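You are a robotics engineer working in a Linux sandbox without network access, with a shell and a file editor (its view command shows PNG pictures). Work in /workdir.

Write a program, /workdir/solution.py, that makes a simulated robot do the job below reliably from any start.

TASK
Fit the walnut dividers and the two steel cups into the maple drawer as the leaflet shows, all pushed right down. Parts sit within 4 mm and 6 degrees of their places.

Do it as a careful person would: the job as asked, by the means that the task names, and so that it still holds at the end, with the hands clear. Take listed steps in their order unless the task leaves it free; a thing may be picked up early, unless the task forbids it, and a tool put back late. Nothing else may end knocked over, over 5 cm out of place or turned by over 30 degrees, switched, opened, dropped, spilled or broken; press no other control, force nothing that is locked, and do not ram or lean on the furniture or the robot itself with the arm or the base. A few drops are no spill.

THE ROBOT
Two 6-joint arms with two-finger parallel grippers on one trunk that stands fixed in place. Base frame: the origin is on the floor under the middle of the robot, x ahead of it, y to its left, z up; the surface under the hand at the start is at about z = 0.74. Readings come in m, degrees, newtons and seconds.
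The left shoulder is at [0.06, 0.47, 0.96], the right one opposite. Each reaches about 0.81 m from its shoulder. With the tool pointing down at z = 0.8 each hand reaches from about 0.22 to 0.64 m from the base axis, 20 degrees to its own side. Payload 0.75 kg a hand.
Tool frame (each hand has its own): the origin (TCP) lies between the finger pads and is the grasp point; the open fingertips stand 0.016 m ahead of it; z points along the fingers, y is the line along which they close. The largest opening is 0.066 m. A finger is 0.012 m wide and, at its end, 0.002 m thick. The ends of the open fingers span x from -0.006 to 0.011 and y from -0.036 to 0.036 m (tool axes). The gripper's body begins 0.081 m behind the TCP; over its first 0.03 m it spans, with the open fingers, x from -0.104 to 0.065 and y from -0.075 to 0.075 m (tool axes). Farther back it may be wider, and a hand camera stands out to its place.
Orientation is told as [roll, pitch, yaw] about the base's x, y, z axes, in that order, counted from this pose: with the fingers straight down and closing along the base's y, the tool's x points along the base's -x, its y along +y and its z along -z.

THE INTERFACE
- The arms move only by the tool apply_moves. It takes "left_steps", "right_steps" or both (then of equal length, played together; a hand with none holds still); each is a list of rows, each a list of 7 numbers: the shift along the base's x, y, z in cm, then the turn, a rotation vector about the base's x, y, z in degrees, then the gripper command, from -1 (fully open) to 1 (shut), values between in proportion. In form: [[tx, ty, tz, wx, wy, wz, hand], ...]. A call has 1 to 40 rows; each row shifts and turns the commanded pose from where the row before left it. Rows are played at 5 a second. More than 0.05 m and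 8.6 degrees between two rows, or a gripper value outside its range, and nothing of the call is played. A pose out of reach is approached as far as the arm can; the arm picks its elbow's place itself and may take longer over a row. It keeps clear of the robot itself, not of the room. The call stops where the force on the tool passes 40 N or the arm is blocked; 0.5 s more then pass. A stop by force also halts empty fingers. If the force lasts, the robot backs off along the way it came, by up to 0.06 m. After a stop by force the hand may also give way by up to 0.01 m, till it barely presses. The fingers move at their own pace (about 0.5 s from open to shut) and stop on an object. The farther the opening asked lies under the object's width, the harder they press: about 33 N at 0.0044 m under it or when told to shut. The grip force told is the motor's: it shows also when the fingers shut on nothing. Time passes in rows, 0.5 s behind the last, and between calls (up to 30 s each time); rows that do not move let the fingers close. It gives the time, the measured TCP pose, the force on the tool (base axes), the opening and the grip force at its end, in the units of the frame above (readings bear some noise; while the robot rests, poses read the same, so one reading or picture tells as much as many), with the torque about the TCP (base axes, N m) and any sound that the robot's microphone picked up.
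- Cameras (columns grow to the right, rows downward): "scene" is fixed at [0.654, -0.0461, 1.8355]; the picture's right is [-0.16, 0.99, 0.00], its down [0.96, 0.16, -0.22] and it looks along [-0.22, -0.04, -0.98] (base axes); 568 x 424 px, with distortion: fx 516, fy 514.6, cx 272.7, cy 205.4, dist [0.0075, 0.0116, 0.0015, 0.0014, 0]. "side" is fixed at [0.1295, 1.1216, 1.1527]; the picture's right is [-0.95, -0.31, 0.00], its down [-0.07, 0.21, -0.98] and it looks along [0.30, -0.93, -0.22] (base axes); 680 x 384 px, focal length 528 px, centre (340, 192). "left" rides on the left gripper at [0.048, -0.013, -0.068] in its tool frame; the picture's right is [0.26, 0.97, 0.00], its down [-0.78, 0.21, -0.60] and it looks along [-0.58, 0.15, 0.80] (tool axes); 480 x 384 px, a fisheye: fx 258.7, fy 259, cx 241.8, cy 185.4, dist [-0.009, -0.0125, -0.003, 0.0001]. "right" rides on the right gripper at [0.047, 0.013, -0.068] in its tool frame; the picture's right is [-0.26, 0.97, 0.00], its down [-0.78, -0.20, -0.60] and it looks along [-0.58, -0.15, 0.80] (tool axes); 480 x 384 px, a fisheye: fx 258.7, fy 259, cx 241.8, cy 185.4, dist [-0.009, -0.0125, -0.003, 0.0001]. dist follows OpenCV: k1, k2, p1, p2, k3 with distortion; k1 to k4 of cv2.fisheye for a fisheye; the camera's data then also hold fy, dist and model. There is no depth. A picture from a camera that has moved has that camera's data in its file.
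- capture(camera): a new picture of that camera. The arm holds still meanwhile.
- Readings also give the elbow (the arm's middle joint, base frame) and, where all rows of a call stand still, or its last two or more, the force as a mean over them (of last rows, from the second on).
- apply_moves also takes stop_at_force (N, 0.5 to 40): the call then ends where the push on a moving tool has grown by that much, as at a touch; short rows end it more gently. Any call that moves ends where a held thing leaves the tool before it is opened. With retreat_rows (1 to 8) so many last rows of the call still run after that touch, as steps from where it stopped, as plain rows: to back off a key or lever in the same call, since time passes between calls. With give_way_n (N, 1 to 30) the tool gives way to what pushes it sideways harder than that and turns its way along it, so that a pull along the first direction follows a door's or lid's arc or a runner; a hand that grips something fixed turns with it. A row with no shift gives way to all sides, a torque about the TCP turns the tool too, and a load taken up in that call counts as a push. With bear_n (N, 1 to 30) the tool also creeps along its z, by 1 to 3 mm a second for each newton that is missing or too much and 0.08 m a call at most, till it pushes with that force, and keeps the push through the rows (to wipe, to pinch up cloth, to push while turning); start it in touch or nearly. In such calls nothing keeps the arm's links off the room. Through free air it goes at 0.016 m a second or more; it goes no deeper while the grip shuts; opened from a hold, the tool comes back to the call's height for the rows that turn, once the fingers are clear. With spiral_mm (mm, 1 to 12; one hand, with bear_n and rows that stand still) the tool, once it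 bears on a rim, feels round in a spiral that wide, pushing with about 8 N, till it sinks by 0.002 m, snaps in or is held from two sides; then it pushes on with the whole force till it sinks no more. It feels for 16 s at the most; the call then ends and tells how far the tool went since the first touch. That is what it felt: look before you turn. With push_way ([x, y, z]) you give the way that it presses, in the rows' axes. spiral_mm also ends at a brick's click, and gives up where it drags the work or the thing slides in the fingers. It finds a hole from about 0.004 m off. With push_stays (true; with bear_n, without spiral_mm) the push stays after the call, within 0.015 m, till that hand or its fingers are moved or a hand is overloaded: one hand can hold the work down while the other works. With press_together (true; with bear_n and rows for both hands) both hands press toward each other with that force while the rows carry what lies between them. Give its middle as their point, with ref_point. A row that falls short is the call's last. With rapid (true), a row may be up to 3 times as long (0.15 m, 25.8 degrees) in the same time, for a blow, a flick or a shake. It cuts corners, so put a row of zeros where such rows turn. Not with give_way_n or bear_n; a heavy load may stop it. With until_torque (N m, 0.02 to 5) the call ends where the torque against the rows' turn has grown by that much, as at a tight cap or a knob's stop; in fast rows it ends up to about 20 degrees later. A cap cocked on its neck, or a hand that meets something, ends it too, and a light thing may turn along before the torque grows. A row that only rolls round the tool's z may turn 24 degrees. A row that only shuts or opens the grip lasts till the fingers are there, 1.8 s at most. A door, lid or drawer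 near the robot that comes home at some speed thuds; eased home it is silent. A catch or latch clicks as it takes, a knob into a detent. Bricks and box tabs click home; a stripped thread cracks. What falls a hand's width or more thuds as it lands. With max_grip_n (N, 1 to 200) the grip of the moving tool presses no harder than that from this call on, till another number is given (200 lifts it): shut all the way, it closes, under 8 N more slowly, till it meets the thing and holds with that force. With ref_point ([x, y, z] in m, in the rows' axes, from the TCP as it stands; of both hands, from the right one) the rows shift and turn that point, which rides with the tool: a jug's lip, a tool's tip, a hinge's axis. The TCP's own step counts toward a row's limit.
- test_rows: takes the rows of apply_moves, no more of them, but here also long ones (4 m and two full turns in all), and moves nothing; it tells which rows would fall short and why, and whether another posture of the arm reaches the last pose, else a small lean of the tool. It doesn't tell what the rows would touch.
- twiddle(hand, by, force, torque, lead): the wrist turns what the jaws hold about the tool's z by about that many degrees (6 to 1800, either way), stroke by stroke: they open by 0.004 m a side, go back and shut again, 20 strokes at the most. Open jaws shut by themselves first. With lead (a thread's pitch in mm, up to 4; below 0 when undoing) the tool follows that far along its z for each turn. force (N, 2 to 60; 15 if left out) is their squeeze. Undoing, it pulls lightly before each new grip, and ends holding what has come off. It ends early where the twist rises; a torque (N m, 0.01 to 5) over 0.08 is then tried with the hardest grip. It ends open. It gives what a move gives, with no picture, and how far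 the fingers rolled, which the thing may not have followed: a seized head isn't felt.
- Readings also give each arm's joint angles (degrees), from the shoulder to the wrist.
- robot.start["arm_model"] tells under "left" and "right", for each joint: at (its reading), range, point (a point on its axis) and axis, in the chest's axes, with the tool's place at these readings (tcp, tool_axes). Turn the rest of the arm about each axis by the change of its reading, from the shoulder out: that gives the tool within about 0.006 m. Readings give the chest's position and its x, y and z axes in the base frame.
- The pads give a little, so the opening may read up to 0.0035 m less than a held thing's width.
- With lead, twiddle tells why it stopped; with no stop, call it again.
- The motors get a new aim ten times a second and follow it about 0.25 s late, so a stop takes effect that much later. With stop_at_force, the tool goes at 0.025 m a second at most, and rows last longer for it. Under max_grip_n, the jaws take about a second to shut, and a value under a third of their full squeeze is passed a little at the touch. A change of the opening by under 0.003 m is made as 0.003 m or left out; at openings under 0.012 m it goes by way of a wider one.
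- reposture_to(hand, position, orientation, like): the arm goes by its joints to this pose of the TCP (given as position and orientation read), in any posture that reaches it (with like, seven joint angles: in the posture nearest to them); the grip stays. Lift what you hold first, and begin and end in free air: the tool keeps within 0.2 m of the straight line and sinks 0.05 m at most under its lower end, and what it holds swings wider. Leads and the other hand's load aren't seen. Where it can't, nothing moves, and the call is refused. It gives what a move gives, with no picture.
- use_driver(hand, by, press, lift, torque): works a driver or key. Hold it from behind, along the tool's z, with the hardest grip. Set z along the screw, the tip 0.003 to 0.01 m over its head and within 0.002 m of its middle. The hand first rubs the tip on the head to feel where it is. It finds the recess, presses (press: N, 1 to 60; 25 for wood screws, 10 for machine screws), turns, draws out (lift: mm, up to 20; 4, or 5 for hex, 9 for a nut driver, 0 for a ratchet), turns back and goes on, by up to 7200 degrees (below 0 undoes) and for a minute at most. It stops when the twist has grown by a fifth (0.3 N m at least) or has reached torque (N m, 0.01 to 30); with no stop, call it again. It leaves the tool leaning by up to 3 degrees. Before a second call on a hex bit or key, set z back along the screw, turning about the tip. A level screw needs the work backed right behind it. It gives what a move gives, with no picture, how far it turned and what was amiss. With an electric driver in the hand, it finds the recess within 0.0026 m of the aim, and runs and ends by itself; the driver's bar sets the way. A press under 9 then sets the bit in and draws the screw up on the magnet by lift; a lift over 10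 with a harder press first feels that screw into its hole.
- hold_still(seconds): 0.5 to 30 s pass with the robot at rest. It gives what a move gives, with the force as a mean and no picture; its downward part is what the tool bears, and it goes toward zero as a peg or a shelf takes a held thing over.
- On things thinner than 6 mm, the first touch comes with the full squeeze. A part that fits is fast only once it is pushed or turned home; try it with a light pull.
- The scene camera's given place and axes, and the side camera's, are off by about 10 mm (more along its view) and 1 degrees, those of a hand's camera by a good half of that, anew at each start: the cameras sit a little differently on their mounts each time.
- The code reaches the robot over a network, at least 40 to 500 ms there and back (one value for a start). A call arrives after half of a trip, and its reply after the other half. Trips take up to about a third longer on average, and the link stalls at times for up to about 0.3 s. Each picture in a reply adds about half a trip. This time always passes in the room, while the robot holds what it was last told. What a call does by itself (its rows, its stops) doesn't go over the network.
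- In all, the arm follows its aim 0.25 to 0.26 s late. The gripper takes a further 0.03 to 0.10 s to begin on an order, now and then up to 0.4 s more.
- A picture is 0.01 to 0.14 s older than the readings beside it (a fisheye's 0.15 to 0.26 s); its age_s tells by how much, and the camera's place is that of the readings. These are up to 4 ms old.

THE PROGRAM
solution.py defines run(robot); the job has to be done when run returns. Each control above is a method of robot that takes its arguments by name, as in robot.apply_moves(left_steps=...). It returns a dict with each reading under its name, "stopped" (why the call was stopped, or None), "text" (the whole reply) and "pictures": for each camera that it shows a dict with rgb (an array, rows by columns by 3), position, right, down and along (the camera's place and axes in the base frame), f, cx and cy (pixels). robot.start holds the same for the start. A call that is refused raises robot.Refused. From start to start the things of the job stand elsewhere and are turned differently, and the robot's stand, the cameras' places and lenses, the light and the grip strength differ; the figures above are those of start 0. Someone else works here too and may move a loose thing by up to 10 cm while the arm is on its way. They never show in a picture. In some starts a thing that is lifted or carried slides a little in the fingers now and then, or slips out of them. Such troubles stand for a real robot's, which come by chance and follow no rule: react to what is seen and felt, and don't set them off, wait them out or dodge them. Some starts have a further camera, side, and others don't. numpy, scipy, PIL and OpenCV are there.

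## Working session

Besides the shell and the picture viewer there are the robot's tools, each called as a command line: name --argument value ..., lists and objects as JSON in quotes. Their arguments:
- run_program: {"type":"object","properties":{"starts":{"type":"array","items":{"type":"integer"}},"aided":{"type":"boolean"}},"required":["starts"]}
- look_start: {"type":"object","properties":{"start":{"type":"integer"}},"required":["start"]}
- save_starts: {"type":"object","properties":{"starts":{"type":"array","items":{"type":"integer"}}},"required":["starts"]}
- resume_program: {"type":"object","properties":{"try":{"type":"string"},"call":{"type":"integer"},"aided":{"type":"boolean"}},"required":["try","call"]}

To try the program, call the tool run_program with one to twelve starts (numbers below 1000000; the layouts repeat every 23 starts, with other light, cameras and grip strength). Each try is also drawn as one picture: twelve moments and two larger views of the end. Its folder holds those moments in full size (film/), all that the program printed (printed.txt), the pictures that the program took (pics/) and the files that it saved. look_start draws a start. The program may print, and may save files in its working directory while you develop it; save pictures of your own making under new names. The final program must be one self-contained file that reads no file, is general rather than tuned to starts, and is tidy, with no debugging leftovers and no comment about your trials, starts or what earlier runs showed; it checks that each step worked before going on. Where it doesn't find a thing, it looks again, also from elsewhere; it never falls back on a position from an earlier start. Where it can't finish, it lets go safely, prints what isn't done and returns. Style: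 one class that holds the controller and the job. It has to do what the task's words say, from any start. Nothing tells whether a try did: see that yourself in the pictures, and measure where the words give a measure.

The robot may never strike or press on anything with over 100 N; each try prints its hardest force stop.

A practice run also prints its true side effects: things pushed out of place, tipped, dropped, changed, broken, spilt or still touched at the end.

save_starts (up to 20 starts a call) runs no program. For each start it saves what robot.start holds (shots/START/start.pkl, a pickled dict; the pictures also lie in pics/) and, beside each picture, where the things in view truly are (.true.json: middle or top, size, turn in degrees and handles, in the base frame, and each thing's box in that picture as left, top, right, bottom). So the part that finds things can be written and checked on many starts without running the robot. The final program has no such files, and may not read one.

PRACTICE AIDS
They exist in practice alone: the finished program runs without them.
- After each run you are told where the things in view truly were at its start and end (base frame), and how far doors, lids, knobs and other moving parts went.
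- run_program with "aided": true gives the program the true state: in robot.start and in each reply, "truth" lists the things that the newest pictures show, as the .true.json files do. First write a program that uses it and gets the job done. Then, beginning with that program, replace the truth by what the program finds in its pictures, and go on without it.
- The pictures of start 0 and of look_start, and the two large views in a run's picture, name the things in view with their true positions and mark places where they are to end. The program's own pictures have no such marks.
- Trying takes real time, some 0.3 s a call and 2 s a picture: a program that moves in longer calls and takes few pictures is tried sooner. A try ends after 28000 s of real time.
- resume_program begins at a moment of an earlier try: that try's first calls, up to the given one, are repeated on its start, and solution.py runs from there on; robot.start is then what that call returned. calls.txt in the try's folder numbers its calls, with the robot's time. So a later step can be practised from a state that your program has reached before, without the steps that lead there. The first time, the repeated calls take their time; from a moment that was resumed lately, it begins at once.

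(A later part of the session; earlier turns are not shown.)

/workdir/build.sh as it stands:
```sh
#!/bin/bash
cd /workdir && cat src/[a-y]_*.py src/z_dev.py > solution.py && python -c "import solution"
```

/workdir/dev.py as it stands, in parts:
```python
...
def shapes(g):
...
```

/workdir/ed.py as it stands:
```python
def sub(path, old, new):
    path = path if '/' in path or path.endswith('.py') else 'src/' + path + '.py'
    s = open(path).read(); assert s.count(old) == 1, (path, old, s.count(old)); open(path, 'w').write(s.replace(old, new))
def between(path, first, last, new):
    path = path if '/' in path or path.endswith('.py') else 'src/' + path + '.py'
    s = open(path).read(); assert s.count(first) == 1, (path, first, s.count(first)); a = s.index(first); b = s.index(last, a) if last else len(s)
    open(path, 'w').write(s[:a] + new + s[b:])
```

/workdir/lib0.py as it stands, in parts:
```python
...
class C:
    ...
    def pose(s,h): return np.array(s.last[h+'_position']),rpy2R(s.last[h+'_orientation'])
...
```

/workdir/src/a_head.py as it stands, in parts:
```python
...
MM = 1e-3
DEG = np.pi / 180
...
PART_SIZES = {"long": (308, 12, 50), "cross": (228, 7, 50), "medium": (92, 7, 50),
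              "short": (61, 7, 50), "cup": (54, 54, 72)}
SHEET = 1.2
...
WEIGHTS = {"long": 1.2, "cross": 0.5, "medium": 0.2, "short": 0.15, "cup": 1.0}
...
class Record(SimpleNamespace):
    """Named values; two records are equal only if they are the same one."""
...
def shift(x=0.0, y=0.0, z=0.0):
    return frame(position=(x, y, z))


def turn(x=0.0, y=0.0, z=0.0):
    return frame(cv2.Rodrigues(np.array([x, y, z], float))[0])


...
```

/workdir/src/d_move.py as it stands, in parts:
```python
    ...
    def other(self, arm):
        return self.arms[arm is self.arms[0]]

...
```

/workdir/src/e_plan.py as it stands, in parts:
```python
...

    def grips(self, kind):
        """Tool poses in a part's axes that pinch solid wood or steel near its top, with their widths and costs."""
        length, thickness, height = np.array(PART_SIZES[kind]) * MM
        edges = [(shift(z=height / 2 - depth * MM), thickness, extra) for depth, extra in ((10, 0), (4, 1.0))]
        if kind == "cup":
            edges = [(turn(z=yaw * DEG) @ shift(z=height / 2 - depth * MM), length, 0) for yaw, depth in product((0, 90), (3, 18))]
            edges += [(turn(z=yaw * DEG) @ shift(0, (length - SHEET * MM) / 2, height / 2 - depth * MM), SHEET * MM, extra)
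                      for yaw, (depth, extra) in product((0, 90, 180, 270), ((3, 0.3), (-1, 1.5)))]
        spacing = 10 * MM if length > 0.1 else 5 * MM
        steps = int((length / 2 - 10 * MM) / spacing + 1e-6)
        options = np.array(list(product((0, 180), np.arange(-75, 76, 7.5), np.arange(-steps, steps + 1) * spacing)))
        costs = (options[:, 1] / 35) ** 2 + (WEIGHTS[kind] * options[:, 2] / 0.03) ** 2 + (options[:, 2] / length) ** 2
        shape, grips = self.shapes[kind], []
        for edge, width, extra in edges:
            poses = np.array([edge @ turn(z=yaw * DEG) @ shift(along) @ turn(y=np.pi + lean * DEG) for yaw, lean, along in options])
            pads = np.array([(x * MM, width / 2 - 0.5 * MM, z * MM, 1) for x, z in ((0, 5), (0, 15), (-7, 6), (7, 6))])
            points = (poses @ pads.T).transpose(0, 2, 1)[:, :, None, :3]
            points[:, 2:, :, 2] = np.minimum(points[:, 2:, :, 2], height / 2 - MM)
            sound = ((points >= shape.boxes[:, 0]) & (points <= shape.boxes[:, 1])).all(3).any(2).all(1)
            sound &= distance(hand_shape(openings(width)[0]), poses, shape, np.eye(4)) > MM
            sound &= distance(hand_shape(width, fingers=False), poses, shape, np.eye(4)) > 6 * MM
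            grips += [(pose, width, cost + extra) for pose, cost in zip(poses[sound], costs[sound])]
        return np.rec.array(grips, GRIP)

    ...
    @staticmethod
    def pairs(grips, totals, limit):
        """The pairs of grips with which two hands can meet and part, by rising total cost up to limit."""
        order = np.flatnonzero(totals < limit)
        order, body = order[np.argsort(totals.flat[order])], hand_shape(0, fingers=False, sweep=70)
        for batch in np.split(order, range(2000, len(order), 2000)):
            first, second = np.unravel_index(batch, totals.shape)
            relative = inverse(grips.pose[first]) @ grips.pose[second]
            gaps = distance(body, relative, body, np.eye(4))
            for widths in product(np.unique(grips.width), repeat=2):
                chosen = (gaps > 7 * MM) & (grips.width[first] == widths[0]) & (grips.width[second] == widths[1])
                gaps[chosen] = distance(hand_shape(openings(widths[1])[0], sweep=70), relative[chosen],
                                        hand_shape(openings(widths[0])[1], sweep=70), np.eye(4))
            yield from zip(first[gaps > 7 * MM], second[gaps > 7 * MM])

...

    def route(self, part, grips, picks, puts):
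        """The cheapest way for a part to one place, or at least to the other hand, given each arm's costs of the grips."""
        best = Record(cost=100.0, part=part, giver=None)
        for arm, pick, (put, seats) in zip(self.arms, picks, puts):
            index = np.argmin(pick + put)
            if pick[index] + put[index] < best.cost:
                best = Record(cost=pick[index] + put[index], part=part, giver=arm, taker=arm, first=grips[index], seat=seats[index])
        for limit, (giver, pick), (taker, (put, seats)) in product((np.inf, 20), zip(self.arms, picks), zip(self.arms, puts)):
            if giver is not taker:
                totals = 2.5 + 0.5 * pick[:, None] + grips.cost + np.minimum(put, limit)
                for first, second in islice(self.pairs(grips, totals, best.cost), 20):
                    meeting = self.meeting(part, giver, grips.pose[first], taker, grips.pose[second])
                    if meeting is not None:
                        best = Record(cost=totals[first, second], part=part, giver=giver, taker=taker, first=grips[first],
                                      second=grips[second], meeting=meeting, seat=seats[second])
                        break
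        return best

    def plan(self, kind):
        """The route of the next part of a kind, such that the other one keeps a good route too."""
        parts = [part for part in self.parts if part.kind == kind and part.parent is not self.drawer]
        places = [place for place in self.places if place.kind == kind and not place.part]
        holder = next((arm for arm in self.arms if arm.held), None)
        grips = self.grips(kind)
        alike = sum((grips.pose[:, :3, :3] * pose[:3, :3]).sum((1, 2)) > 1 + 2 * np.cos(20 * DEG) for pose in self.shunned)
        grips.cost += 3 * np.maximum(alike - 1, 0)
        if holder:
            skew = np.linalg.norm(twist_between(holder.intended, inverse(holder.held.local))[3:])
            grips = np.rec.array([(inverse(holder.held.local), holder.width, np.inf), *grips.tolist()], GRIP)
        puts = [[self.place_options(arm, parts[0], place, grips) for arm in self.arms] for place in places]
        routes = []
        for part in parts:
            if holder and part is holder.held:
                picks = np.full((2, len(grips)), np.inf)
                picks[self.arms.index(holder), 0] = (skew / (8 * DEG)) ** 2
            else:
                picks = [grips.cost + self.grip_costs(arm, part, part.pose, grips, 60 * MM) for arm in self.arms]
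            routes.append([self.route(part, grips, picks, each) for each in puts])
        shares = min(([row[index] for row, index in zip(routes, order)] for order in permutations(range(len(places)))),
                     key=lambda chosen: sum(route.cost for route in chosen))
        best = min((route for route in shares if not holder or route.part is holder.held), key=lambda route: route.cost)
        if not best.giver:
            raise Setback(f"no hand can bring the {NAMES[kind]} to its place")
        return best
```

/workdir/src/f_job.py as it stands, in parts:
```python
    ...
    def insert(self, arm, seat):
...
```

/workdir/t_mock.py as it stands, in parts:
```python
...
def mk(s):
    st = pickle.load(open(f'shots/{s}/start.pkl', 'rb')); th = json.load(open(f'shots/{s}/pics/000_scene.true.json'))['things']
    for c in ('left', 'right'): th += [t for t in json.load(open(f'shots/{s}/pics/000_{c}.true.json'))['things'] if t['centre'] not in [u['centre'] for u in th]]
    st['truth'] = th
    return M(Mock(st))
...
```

```bash
cd /workdir; export OMP_NUM_THREADS=1 OPENBLAS_NUM_THREADS=1; cat > tmp/e.py <<'E'
import sys; sys.path.insert(0,'.')
from ed import *
between('e_plan','    def grips(self, kind):','            pads = np.array(','''    def grips(self, kind):
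        """Tool poses in a part's axes that pinch solid wood or steel near its top or an end, with their widths and costs."""
        length, thickness, height = np.array(PART_SIZES[kind]) * MM
        yaws = (0, 90, 180, 270) if kind == "cup" else (0, 180)
        edges = [(turn(z=yaw * DEG) @ shift(z=height / 2 - depth * MM), thickness, length, extra) for yaw, (depth, extra) in
                 product(yaws[:len(yaws) // 2], ((3, 0), (18, 0)) if kind == "cup" else ((10, 0), (4, 1.0)))]
        edges += [(turn(z=yaw * DEG) @ turn(y=np.pi / 2) @ shift(z=length / 2 - 8 * MM), thickness, height, 1.0) for yaw in yaws]
        if kind == "cup":
            edges += [(turn(z=yaw * DEG) @ shift(0, (length - SHEET * MM) / 2, height / 2 - depth * MM), SHEET * MM, length, extra)
                      for yaw, (depth, extra) in product(yaws, ((3, 0.3), (-1, 1.5)))]
        shape, grips = self.shapes[kind], []
        for edge, width, span, extra in edges:
            spacing, stride = (5 * MM, 7.5) if span == length < 0.1 else (10 * MM, 7.5 if span == length else 15)
            steps = int((span / 2 - 10 * MM) / spacing + 1e-6)
            poses = np.array([edge @ turn(z=yaw * DEG) @ shift(step * spacing) @ turn(y=np.pi + lean * DEG)
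                              for yaw, lean, step in product((0, 180), np.arange(-75, 76, stride), range(-steps, steps + 1))])
            tilts, levers = np.arccos(np.clip(-poses[:, 2, 2], -1, 1)) / DEG, np.cross(poses[:, :3, 3], poses[:, :3, 1])[:, 2]
            costs = extra + (tilts / 35) ** 2 + (WEIGHTS[kind] * levers / 0.03) ** 2 + (levers / length) ** 2
''')
sub('e_plan','.all(3).any(2).all(1)\n','.all(3).any(2).all(1) & (tilts < 121)\n')
sub('e_plan','(pose, width, cost + extra) for','(pose, width, cost) for')
sub('e_plan','''    def pairs(grips, totals, limit):
        """The pairs of grips with which two hands can meet and part, by rising total cost up to limit."""''','''    def pairs(grips, totals, limit, margin):
        """The pairs of grips with which two hands can meet and part with some margin, by rising total cost up to limit."""''')
s=open('src/e_plan.py').read().replace('gaps > 7 * MM','gaps > margin'); open('src/e_plan.py','w').write(s)
between('e_plan','    def route(self','    def plan(self','''    def relay(self, grips, puts):
        """Each arm's costs of fitting a part by each grip if it may hand it over once more."""
        costs = [put.copy() for put in puts]
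        for own, put in zip(costs, puts[::-1]):
            good = np.flatnonzero(np.isfinite(put))
            good = good[np.argsort((grips.cost + put)[good])][:600]
            totals = np.full((len(grips), len(grips)), np.inf)
            totals[:, good[::len(good) // 40 + 1]] = (2.5 + grips.cost + put)[good[::len(good) // 40 + 1]]
            for first, second in self.pairs(grips, totals, 100, 9 * MM):
                own[first] = min(own[first], totals[first, second])
        return costs

    def route(self, part, grips, picks, options):
        """The cheapest way for a part to one place, given each arm's costs of the grips; it may begin with a hand-over."""
        best, (puts, seats) = Record(cost=100.0, part=part, giver=None), zip(*options)
        for arm, pick, put, seat in zip(self.arms, picks, puts, seats):
            index = np.argmin(pick + put)
            if pick[index] + put[index] < best.cost:
                best = Record(cost=pick[index] + put[index], part=part, giver=arm, taker=arm, first=grips[index], seat=seat[index])
        margins = (8 * MM, 6 * MM, 4 * MM) if part.parent in self.arms else (8 * MM,)
        for _ in range(3):
            for margin, (giver, pick, put) in product(margins, zip(self.arms, picks, puts[::-1])):
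                totals = 2.5 + (8 - margin / MM) / 2 + 0.5 * pick[:, None] + grips.cost + put
                for first, second in islice(self.pairs(grips, totals, best.cost, margin), 30):
                    meeting = self.meeting(part, giver, grips.pose[first], self.other(giver), grips.pose[second])
                    if meeting is not None:
                        best = Record(cost=totals[first, second], part=part, giver=giver, taker=self.other(giver),
                                      first=grips[first], second=grips[second], meeting=meeting, seat=None)
                        break
            if best.giver or not np.isfinite(picks).any():
                break
            puts = self.relay(grips, puts)
        return best

''')
E
python3 tmp/e.py; ./build.sh; python3 t_replan.py 016_82:464 cup; python3 - <<'E'
from t_mock import *
j=mk(0)
for k in PART_SIZES: print(k,len(j.grips(k)),end=' ')
E
(timeout 560 python3 t_mock.py 22 > tmp/m1.txt 2>&1 & timeout 560 python3 t_mock.py 13 2 > tmp/m2.txt 2>&1; wait); cat tmp/m1.txt tmp/m2.txt | sed 's/([0-9,]*)//g' | cut -c1-500
```

```text
left [ 1.2  0.2 -0.2  0.1 -0.4  0.2]
[0 0s] PLAN cup held cost 6.4 left at=-0,14 w=54 lean=-52 cam=+1 right at=10,-26 w=1 lean=-30 cam=+1
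meetings failed/ok [0, 1] 1.9s
long 1094 cross 1208 medium 1274 short 812 cup 2280 22 sim 812 pics 220 cpu 46 |lo:r r0.3/0|lo:r r1.4/0 DRAW|cr:r r0.1/0|cr:r >l12.7/None >r9.2/None r4.5/14|me:l l0.7/0|me:l l3.1/5|sh:l >r8.7/None r3.5/24|sh:l >r6.6/None r2.6/10|cuw:l l1.4/0|cu:l >r5.7/None r1.8/5
13 sim 794 pics 208 cpu 48 |lo:r r1.8/0|lo:r >l8.3/None l1.1/0|cr:r r0.9/0|cr:r >l5.1/None l1.0/0|me:l l4.4/18|me:l >r9.6/None r5.2/24|sh:l l0.9/0|sh:l l5.0/24|cuw:l l1.0/5|cu:l l3.2/14
2 sim 798 pics 216 cpu 59 |lo:r r0.0/0|lo:r r0.7/0|cr:r r0.1/0|cr:r r2.1/0|me:l >r3.4/None r0.5/0|me:l >r6.1/None r2.5/5|sh:l l1.9/0|sh:l >r6.1/None r2.1/10|cuw:l l0.4/0|cu:l >r7.3/None r2.2/18
```

```bash
cd /workdir && ./build.sh && wc -l src/*.py solution.py && python -c "import ast;ast.parse(open('solution.py').read())" && ls runs | tail -5
```

```text
   275 src/a_head.py
   102 src/b_model.py
   250 src/c_eyes.py
   108 src/c_find.py
   139 src/d_move.py
   149 src/e_plan.py
   349 src/f_job.py
    75 src/z_dev.py
  1447 solution.py
  2894 total
015_start64
015_start65
015_start66
016_start78
016_start82
```

```bash
cd /workdir && cat src/f_job.py
```

```text
    # Looking: the estimate is confirmed before each step, and what is not there is sought.

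    def loosen(self, thing, amount):
        """Allows that a thing has moved by about amount mm in the ways that are open to it."""
        if thing.parent in self.arms:
            across = np.abs(thing.local[1, :3])
            shifts, turns = 1 - 0.92 * across, 0.08 + 1.4 * across
        elif thing.parent is None:
            shifts, turns = (1, 1, 0), (0, 0, 1.5 if thing.kind == "cup" else 0.3)
        elif thing.parent is self.drawer:
            shifts, turns = (0.15, 0.1, 1), (0.15, 30 / PART_SIZES[thing.kind][0], 0.05)
        else:
            shifts, turns = (1, 0.5, 0.05), (1.2, 0.05, 0.2)
        self.unsettle(thing, amount * np.array(shifts), amount * np.array(turns))

    @staticmethod
    def enough(thing):
        """The share of a thing's edges that a picture has to show."""
        return 0.52 if thing.kind == "cup" else 0.62

    def confirm(self, shot, thing, amounts=(0, 4, 12)):
        """Fits a thing to a picture, as having been moved by one of amounts if that suits better; tells whether it is there."""
        before = self.remember()
        best, least = before, self.enough(thing)
        for amount in amounts[:None if thing.parent else 2]:
            self.recall(before)
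            self.loosen(thing, amount)
            share = self.fit(shot, self.family(thing))
            if share > least + 0.008 * amount:
                best, least = self.remember(), share + 0.07
            if least > 0.85:
                break
        self.recall(best)
        return best is not before

    def look(self, arm, part, slip=1.0):
        """Fits the drawer and a part that is going into it to the pictures of both hands; tells whether the part was seen."""
        self.loosen(self.drawer, 0.2)
        self.loosen(part, slip)
        side, own = (self.shoot(each.camera) for each in (self.other(arm), arm))
        if not any([self.confirm(shot, self.drawer) for shot in (side, own)]):
            raise Setback("the drawer is not where it was")
        seen = self.confirm(side, part, (0, 4, 12, 20))
        return self.confirm(own, part, (0,) if seen else (0, 4, 12)) or seen

    def seek(self, thing, closely=False):
        """Finds a thing with the scene camera, or else with the free hands from several places."""
        if not closely and self.locate(thing, self.shoot(self.scene)):
            return
        for y, arm in product((0.1, 0.4, -0.1), self.arms):
            if not arm.held:
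                self.travel(arm, shift(0.33, y * arm.side, 1.04) @ turn(y=np.pi))
                if self.locate(thing, self.shoot(arm.camera)):
                    return self.park(arm)
        raise Failure(f"the {NAMES[thing.kind]} was not found")

    def survey(self):
        """Finds all things from above, then lets each hand's camera see the drawer."""
        for arm in self.arms:
            self.park(arm)
        shot = self.shoot(self.scene)
        self.outline_table(shot)
        for kind in ("drawer", *RESTS, "cup", "cup"):
            thing = self.add(kind, None, shift(z=-1), 0, 0)
            if kind == "drawer":
                self.drawer = thing
            elif kind == "cup":
                self.parts.append(thing)
            elif kind in RESTS:
                self.parts += [self.add(each, thing, shift(x * MM, y * MM, 31 * MM), (1, 0.4, 0.2), (0.5, 0.1, 0.2))
                               for each, x, y in RESTS[kind][1]]
            self.seek(thing)
            if kind == "drawer":
                self.place_leaflet(shot)
        for arm in self.arms:
            shots = [self.shoot(arm.camera, self.robot.start["pictures"][arm.name])]
            for back, aside, height, yaw in ((0.14, 0.1, 1.0, 0), (0.08, 0.06, 0.93, -30)):
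                self.travel(arm, shift(self.drawer.pose[0, 3] - back, self.drawer.pose[1, 3] + aside * arm.side, height)
                            @ turn(z=yaw * DEG * arm.side) @ turn(y=np.pi))
                shots.append(self.shoot(arm.camera))
                if len(shots) == 2:
                    self.calibrate(arm.camera, shots)
                if not self.confirm(shots[-1], self.drawer):
                    self.park(arm)
                    self.seek(self.drawer)
            self.park(arm)

    # The job.

    def take(self, arm, part, grip, away):
        """Comes at a part from the direction away, closes on it by the given grip and checks the hold."""
        self.open_to(arm, openings(grip.width)[0])
        self.travel(arm, shift(*away * 65 * MM) @ part.pose @ grip.pose)
        rest = part.parent if part.parent and part.parent.kind in RESTS else None
        for thing in filter(None, (rest, part)):
            self.loosen(thing, 2)
        for step, height in enumerate((28 * MM, 0, 0)):
            shot = self.shoot(arm.camera)
            if rest and len(self.family(rest)) > 1:
                self.confirm(shot, rest)
            elif part.parent in self.arms and not step:
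                self.confirm(shot, self.drawer, (0,))
            if not self.confirm(shot, part) and step < 2:
                self.shunned.append(grip.pose)
                raise Setback(f"the {NAMES[part.kind]} is not where it should be")
            goal = shift(*away * height) @ part.pose @ grip.pose
            if np.linalg.norm(twist_between(arm.pose, goal)[:3]) > 2 * MM:
                self.slide(arm, goal)
        self.open_to(arm, 0)
        if abs(arm.gap - grip.width + 1.5 * MM) > 3 * MM:
            raise Setback(f"the {arm.name} hand missed the {NAMES[part.kind]}")
        error = twist_between(inverse(grip.pose), inverse(arm.pose) @ part.pose) * [1, 0, 1, 0, 1, 0]
        across = np.abs(grip.pose[:3, 1])
        self.settle(part, arm, motion(error, inverse(grip.pose)[:3, 3]) @ inverse(grip.pose), 1.2 - 0.9 * across, 0.4 + 1.1 * across)
        arm.held, arm.width, arm.intended = part, grip.width, grip.pose
        if part in self.things:
            self.things.remove(part)

    def pick(self, plan):
        arm = plan.giver
        plan.part.home = plan.part.parent, plan.part.local
        self.take(arm, plan.part, plan.first, np.array([0, 0, 1.0]))
        self.slide(arm, shift(z=70 * MM) @ arm.pose)
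        if not self.holds(arm):
            raise Setback(f"the {NAMES[plan.part.kind]} did not come along")

    def holds(self, arm):
        """Sees how the part sits in the hand, and tells whether it is there: by the opening, unless it is too thin."""
        self.loosen(arm.held, 1.5)
        seen = self.confirm(self.shoot(arm.camera), arm.held)
        return arm.gap > max(arm.width - 4.5 * MM, 0.4 * MM) or seen and arm.width < 5 * MM

    def hand_over(self, plan):
        giver, taker, part = plan.giver, plan.taker, plan.part
        self.travel(giver, plan.meeting @ inverse(part.local))
        self.take(taker, part, plan.second, -(part.pose @ plan.second.pose)[:3, 2])
        giver.held = None
        self.open_to(giver, openings(giver.width)[1] + 6 * MM)
        self.slide(giver, giver.pose @ shift(z=-70 * MM))
        self.park(giver)
        if not self.holds(taker):
            raise Setback(f"the {NAMES[part.kind]} did not change hands")

    def offsets(self, part, local):
        """Where a part's two lower ends are from their seats: along, across and up."""
        length, _, height = np.array(PART_SIZES[part.kind]) * MM
        ends = np.array([[-length / 2, 0, -height / 2], [length / 2, 0, -height / 2]])
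        return apply(inverse(self.drawer.pose @ local) @ part.pose, ends) - ends

    def wiggle(self, arm, seat, ends, goal, size):
        """Lowers the held part from the heights of its ends to goal, circling so that it drops in where it can."""
        length, _, tall = np.array(PART_SIZES[arm.held.kind]) * MM
        slope = np.clip(ends[0] - ends[1], -4 * MM, 4 * MM)
        poses, rows = [], 36
        for row, height in enumerate(np.linspace(ends.max() - abs(slope) / 2, goal, rows), 1):
            swing = size * min(1, row / 3, (rows - row) / 3)
            foot = shift(0.8 * swing * np.sin(row * 0.8), swing * np.sin(row * 1.2), height - tall / 2)
            poses.append(foot @ turn(y=slope / length * (1 - row / rows), z=swing / max(length, 0.12) * np.sin(row * 0.5)) @ shift(z=tall / 2))
        self.follow(arm, self.drawer.pose @ seat.local @ np.array(poses) @ inverse(arm.held.local), pressing=True)

    def lower(self, arm, seat, height, pressing=False):
        """Takes the held part straight to a height over its seat."""
        self.slide(arm, self.drawer.pose @ seat.local @ shift(z=height) @ inverse(arm.held.local), (5 if pressing else 10) * MM, pressing)

    def sink(self, arm, seat):
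        """Works the held part down past each edge on which it may catch; tells whether it got all the way."""
        part, stalls = arm.held, 0
        bottom = max(seat.lift - MM, 0) or -4 * MM
        for _ in range(16):
            ends = self.offsets(part, seat.local)[:, 2]
            top = ends.max()
            if ends.mean() < seat.lift + 1.5 * MM and top < seat.lift + 4 * MM:
                return True
            if stalls > 3:
                break
            gate = max(gate for gate in (*seat.place.gates, -1) if gate < top + FLARE + 2 * MM)
            if stalls or top < gate + 9 * MM:
                goal = max(np.clip(gate - FLARE - 5 * MM, top - 15 * MM, top - 8 * MM), bottom)
                self.wiggle(arm, seat, ends + MM, goal, (1.3 + 0.4 * stalls) * MM)
                words = f"wiggle{stalls}"
            else:
                goal = max(ends.mean() - 22 * MM, gate + 3 * MM, bottom)
                self.lower(arm, seat, goal, pressing=True)
                words = "down"
            self.look(arm, part)
            self.report(arm, part, seat, words)
            stalls = stalls + 1 if self.offsets(part, seat.local)[:, 2].max() > goal + max(0.33 * (top - goal), 4 * MM) else 0
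        return False

    def insert(self, arm, seat):
        part, place = arm.held, seat.place
        mouth = self.drawer.pose @ seat.local @ shift(z=place.mouth)
        self.travel(arm, shift(z=HOVER) @ mouth @ inverse(part.local))
        self.watch(self.other(arm), mouth[:3, 3], mouth[:3, 1], place.mouth + HOVER)
        if not self.look(arm, part, 3):
            raise Setback(f"the {NAMES[part.kind]} is not seen in the hand")
        for _ in range(2):
            for height in (14 * MM, 4 * MM):
                self.lower(arm, seat, place.mouth + height)
                self.look(arm, part)
                self.report(arm, part, seat, "hover")
            if self.sink(arm, seat):
                break
        else:
            raise Setback(f"the {NAMES[part.kind]} did not go in")
        self.open_to(arm, openings(arm.width)[1])
        arm.held, place.part, place.local, self.shunned = None, part, seat.local, []
        self.settle(part, self.drawer, seat.local, (0.6, 0.4, 0), (0.5, 0, 0.2))
        self.slide(arm, shift(z=75 * MM) @ arm.pose)
        self.look(arm, part, 2)
        self.report(arm, part, seat, "seated")
        self.judge(place)

    def judge(self, place):
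        """Counts a place as open again if its part stands proud."""
        part = place.part
        if self.offsets(part, place.local)[:, 2].max() > 3 * MM:
            place.part = None
            self.settle(part, None, part.pose, 2, 1)
            raise Setback(f"the {NAMES[part.kind]} is not right down")

    def report(self, *what):
        pass

    def advance(self, kind):
        """Takes the next part of a kind one step on: into a hand, into the other hand or into the drawer."""
        if not self.drawn and not self.reachable(kind):
            self.drawn = True
            self.draw_nearer()
        plan = self.plan(kind)
        self.report(plan)
        if not plan.giver.held:
            self.pick(plan)
        elif plan.taker is not plan.giver:
            self.hand_over(plan)
        else:
            self.insert(plan.taker, plan.seat)

    def back_off(self):
        """Takes the hands out of what they have reached into, and the empty ones out of the way."""
        for arm in sorted(self.arms, key=lambda arm: bool(arm.held)):
            if arm.held and not self.holds(arm):
                print(f"the {NAMES[arm.held.kind]} has left the {arm.name} hand")
                self.lost, arm.held = arm.held, None
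                self.settle(self.lost, None, shift(z=-1), 0, 0)
            if not arm.held and arm.grip > 0.99:
                self.open_to(arm, min(arm.gap + 14 * MM, FULL_GAP))
            posture = [arm.angles + arm.errors]
            if not arm.held and self.apart(arm, posture) < 25 * MM:
                self.slide(arm, arm.pose @ shift(z=-60 * MM))
            elif min(self.clearance(*piece)[0] for piece in self.pieces(arm, posture)) < 25 * MM:
                self.slide(arm, frame(arm.pose[:3, :3], np.r_[arm.pose[:2, 3], TABLE + 0.17]))
            if not arm.held:
                self.park(arm)

    def retrieve(self, part, shot):
        """Finds a part that has left the hand, where it was taken from or elsewhere."""
        self.settle(part, *part.home, 1, 1)
        if self.confirm(shot, part):
            self.things += [part] * (part.parent is None)
        elif part.kind == "cup":
            self.seek(part)
        else:
            raise Failure(f"the {NAMES[part.kind]} was dropped")

    def recover(self, kind):
        """Sees where everything is now; the drawer and the parts of a kind have to be found."""
        self.back_off()
        shot = self.shoot(self.scene)
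        if self.lost:
            self.retrieve(self.lost, shot)
            self.lost = None
        for thing in list(self.things):
            if thing.kind != "leaflet" and self.family(thing):
                self.loosen(thing, 2)
                if thing.kind == kind and len(self.shunned) > 2:
                    self.seek(thing, closely=True)
                elif not self.confirm(shot, thing):
                    if thing is self.drawer or kind in [part.kind for part in self.family(thing)]:
                        self.seek(thing)
                    else:
                        self.locate(thing, shot)

    def draw_nearer(self):
        """Hooks a hand behind the drawer's near wall and draws it a little towards the robot."""
        walls = np.array([(-HALF_U - WALL, 0, PLATE), (HALF_U, 0, RIM), (0, HALF_V, RIM), (0, -HALF_V, RIM)]) * MM
        hook = shift(*min(apply(self.drawer.pose, walls), key=lambda point: point[0])) @ shift(32 * MM, 0, 3 * MM) @ turn(y=np.pi)
        arm = min(self.arms, key=lambda arm: strain(arm, hook) + strain(arm, shift(-0.06) @ hook) + 100 * bool(arm.held))
        self.open_to(arm, 0)
        self.travel(arm, shift(z=60 * MM) @ hook)
        self.confirm(self.shoot(arm.camera), self.drawer)
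        for x, z in ((0, 0), (-62, 0), (-45, 0), (-45, 70)):
            self.slide(arm, shift(x * MM, 0, z * MM) @ hook, 6 * MM, pressing=True)
        self.drawer.local = shift(-38 * MM) @ self.drawer.local
        self.loosen(self.drawer, 8)
        self.refresh()
        self.open_to(arm, FULL_GAP)
        if not self.confirm(self.shoot(arm.camera), self.drawer):
            raise Setback("the drawer is not where it was drawn to")

    def set_down(self, arm):
        """Stands what a hand holds on a free spot of the table."""
        part = arm.held
        height = PART_SIZES[part.kind][2] / 2 * MM
        spots = CHART[::10, ::10]
        poses = np.array([shift(*spot) @ turn(z=yaw * DEG) @ shift(z=height) for spot, yaw in
                          product(spots[self.on_table(spots, 65 * MM)], range(0, 360, 30))])
        tools, table = poses @ inverse(part.local), [node for node in self.nodes if node.kind == "table"]
        room = np.minimum(self.clearance(part.shape, poses, table), self.clearance(hand_shape(FULL_GAP), tools))
        costs = strain(arm, tools) + strain(arm, shift(z=0.1) @ tools) - np.minimum(room, 25 * MM) / (5 * MM)
        best = np.argmin(costs + np.linalg.norm(poses[:, :2, 3] - self.drawer.pose[:2, 3], axis=1))
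        self.travel(arm, shift(z=0.1) @ tools[best])
        self.slide(arm, tools[best], 10 * MM, pressing=True)
        self.open_to(arm, openings(arm.width)[0])
        arm.held = None
        self.settle(part, None, poses[best], 3, 2)
        self.slide(arm, shift(z=0.1) @ arm.pose)

    def fit_all(self):
        """Fills the places in the leaflet's order, through a few setbacks for each if need be."""
        tries, troubled = Counter(), False
        while place := next((place for place in self.places if not place.part), None):
            stage = sum(bool(place.part) for place in self.places)
            tries[stage] += 1
            if tries[stage] > 12:
                raise Failure(f"a {NAMES[place.kind]} could not be fitted")
            try:
                if troubled:
                    self.recover(place.kind)
                troubled = False
                self.advance(place.kind)
            except Setback as setback:
                print(f"{setback}; looking again")
                self.report(setback)
                tries[stage] += 1
                troubled = True

    def run(self):
        try:
            self.survey()
            self.fit_all()
        except Failure as failure:
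            missing = ", ".join(NAMES[place.kind] for place in self.places if not place.part)
            print(f"Stopped because {failure}. Not fitted: {missing}.")
        for step, arm in product((self.set_down, self.park), self.arms):
            if step == self.park or arm.held:
                with suppress(Failure):
                    step(arm)
```

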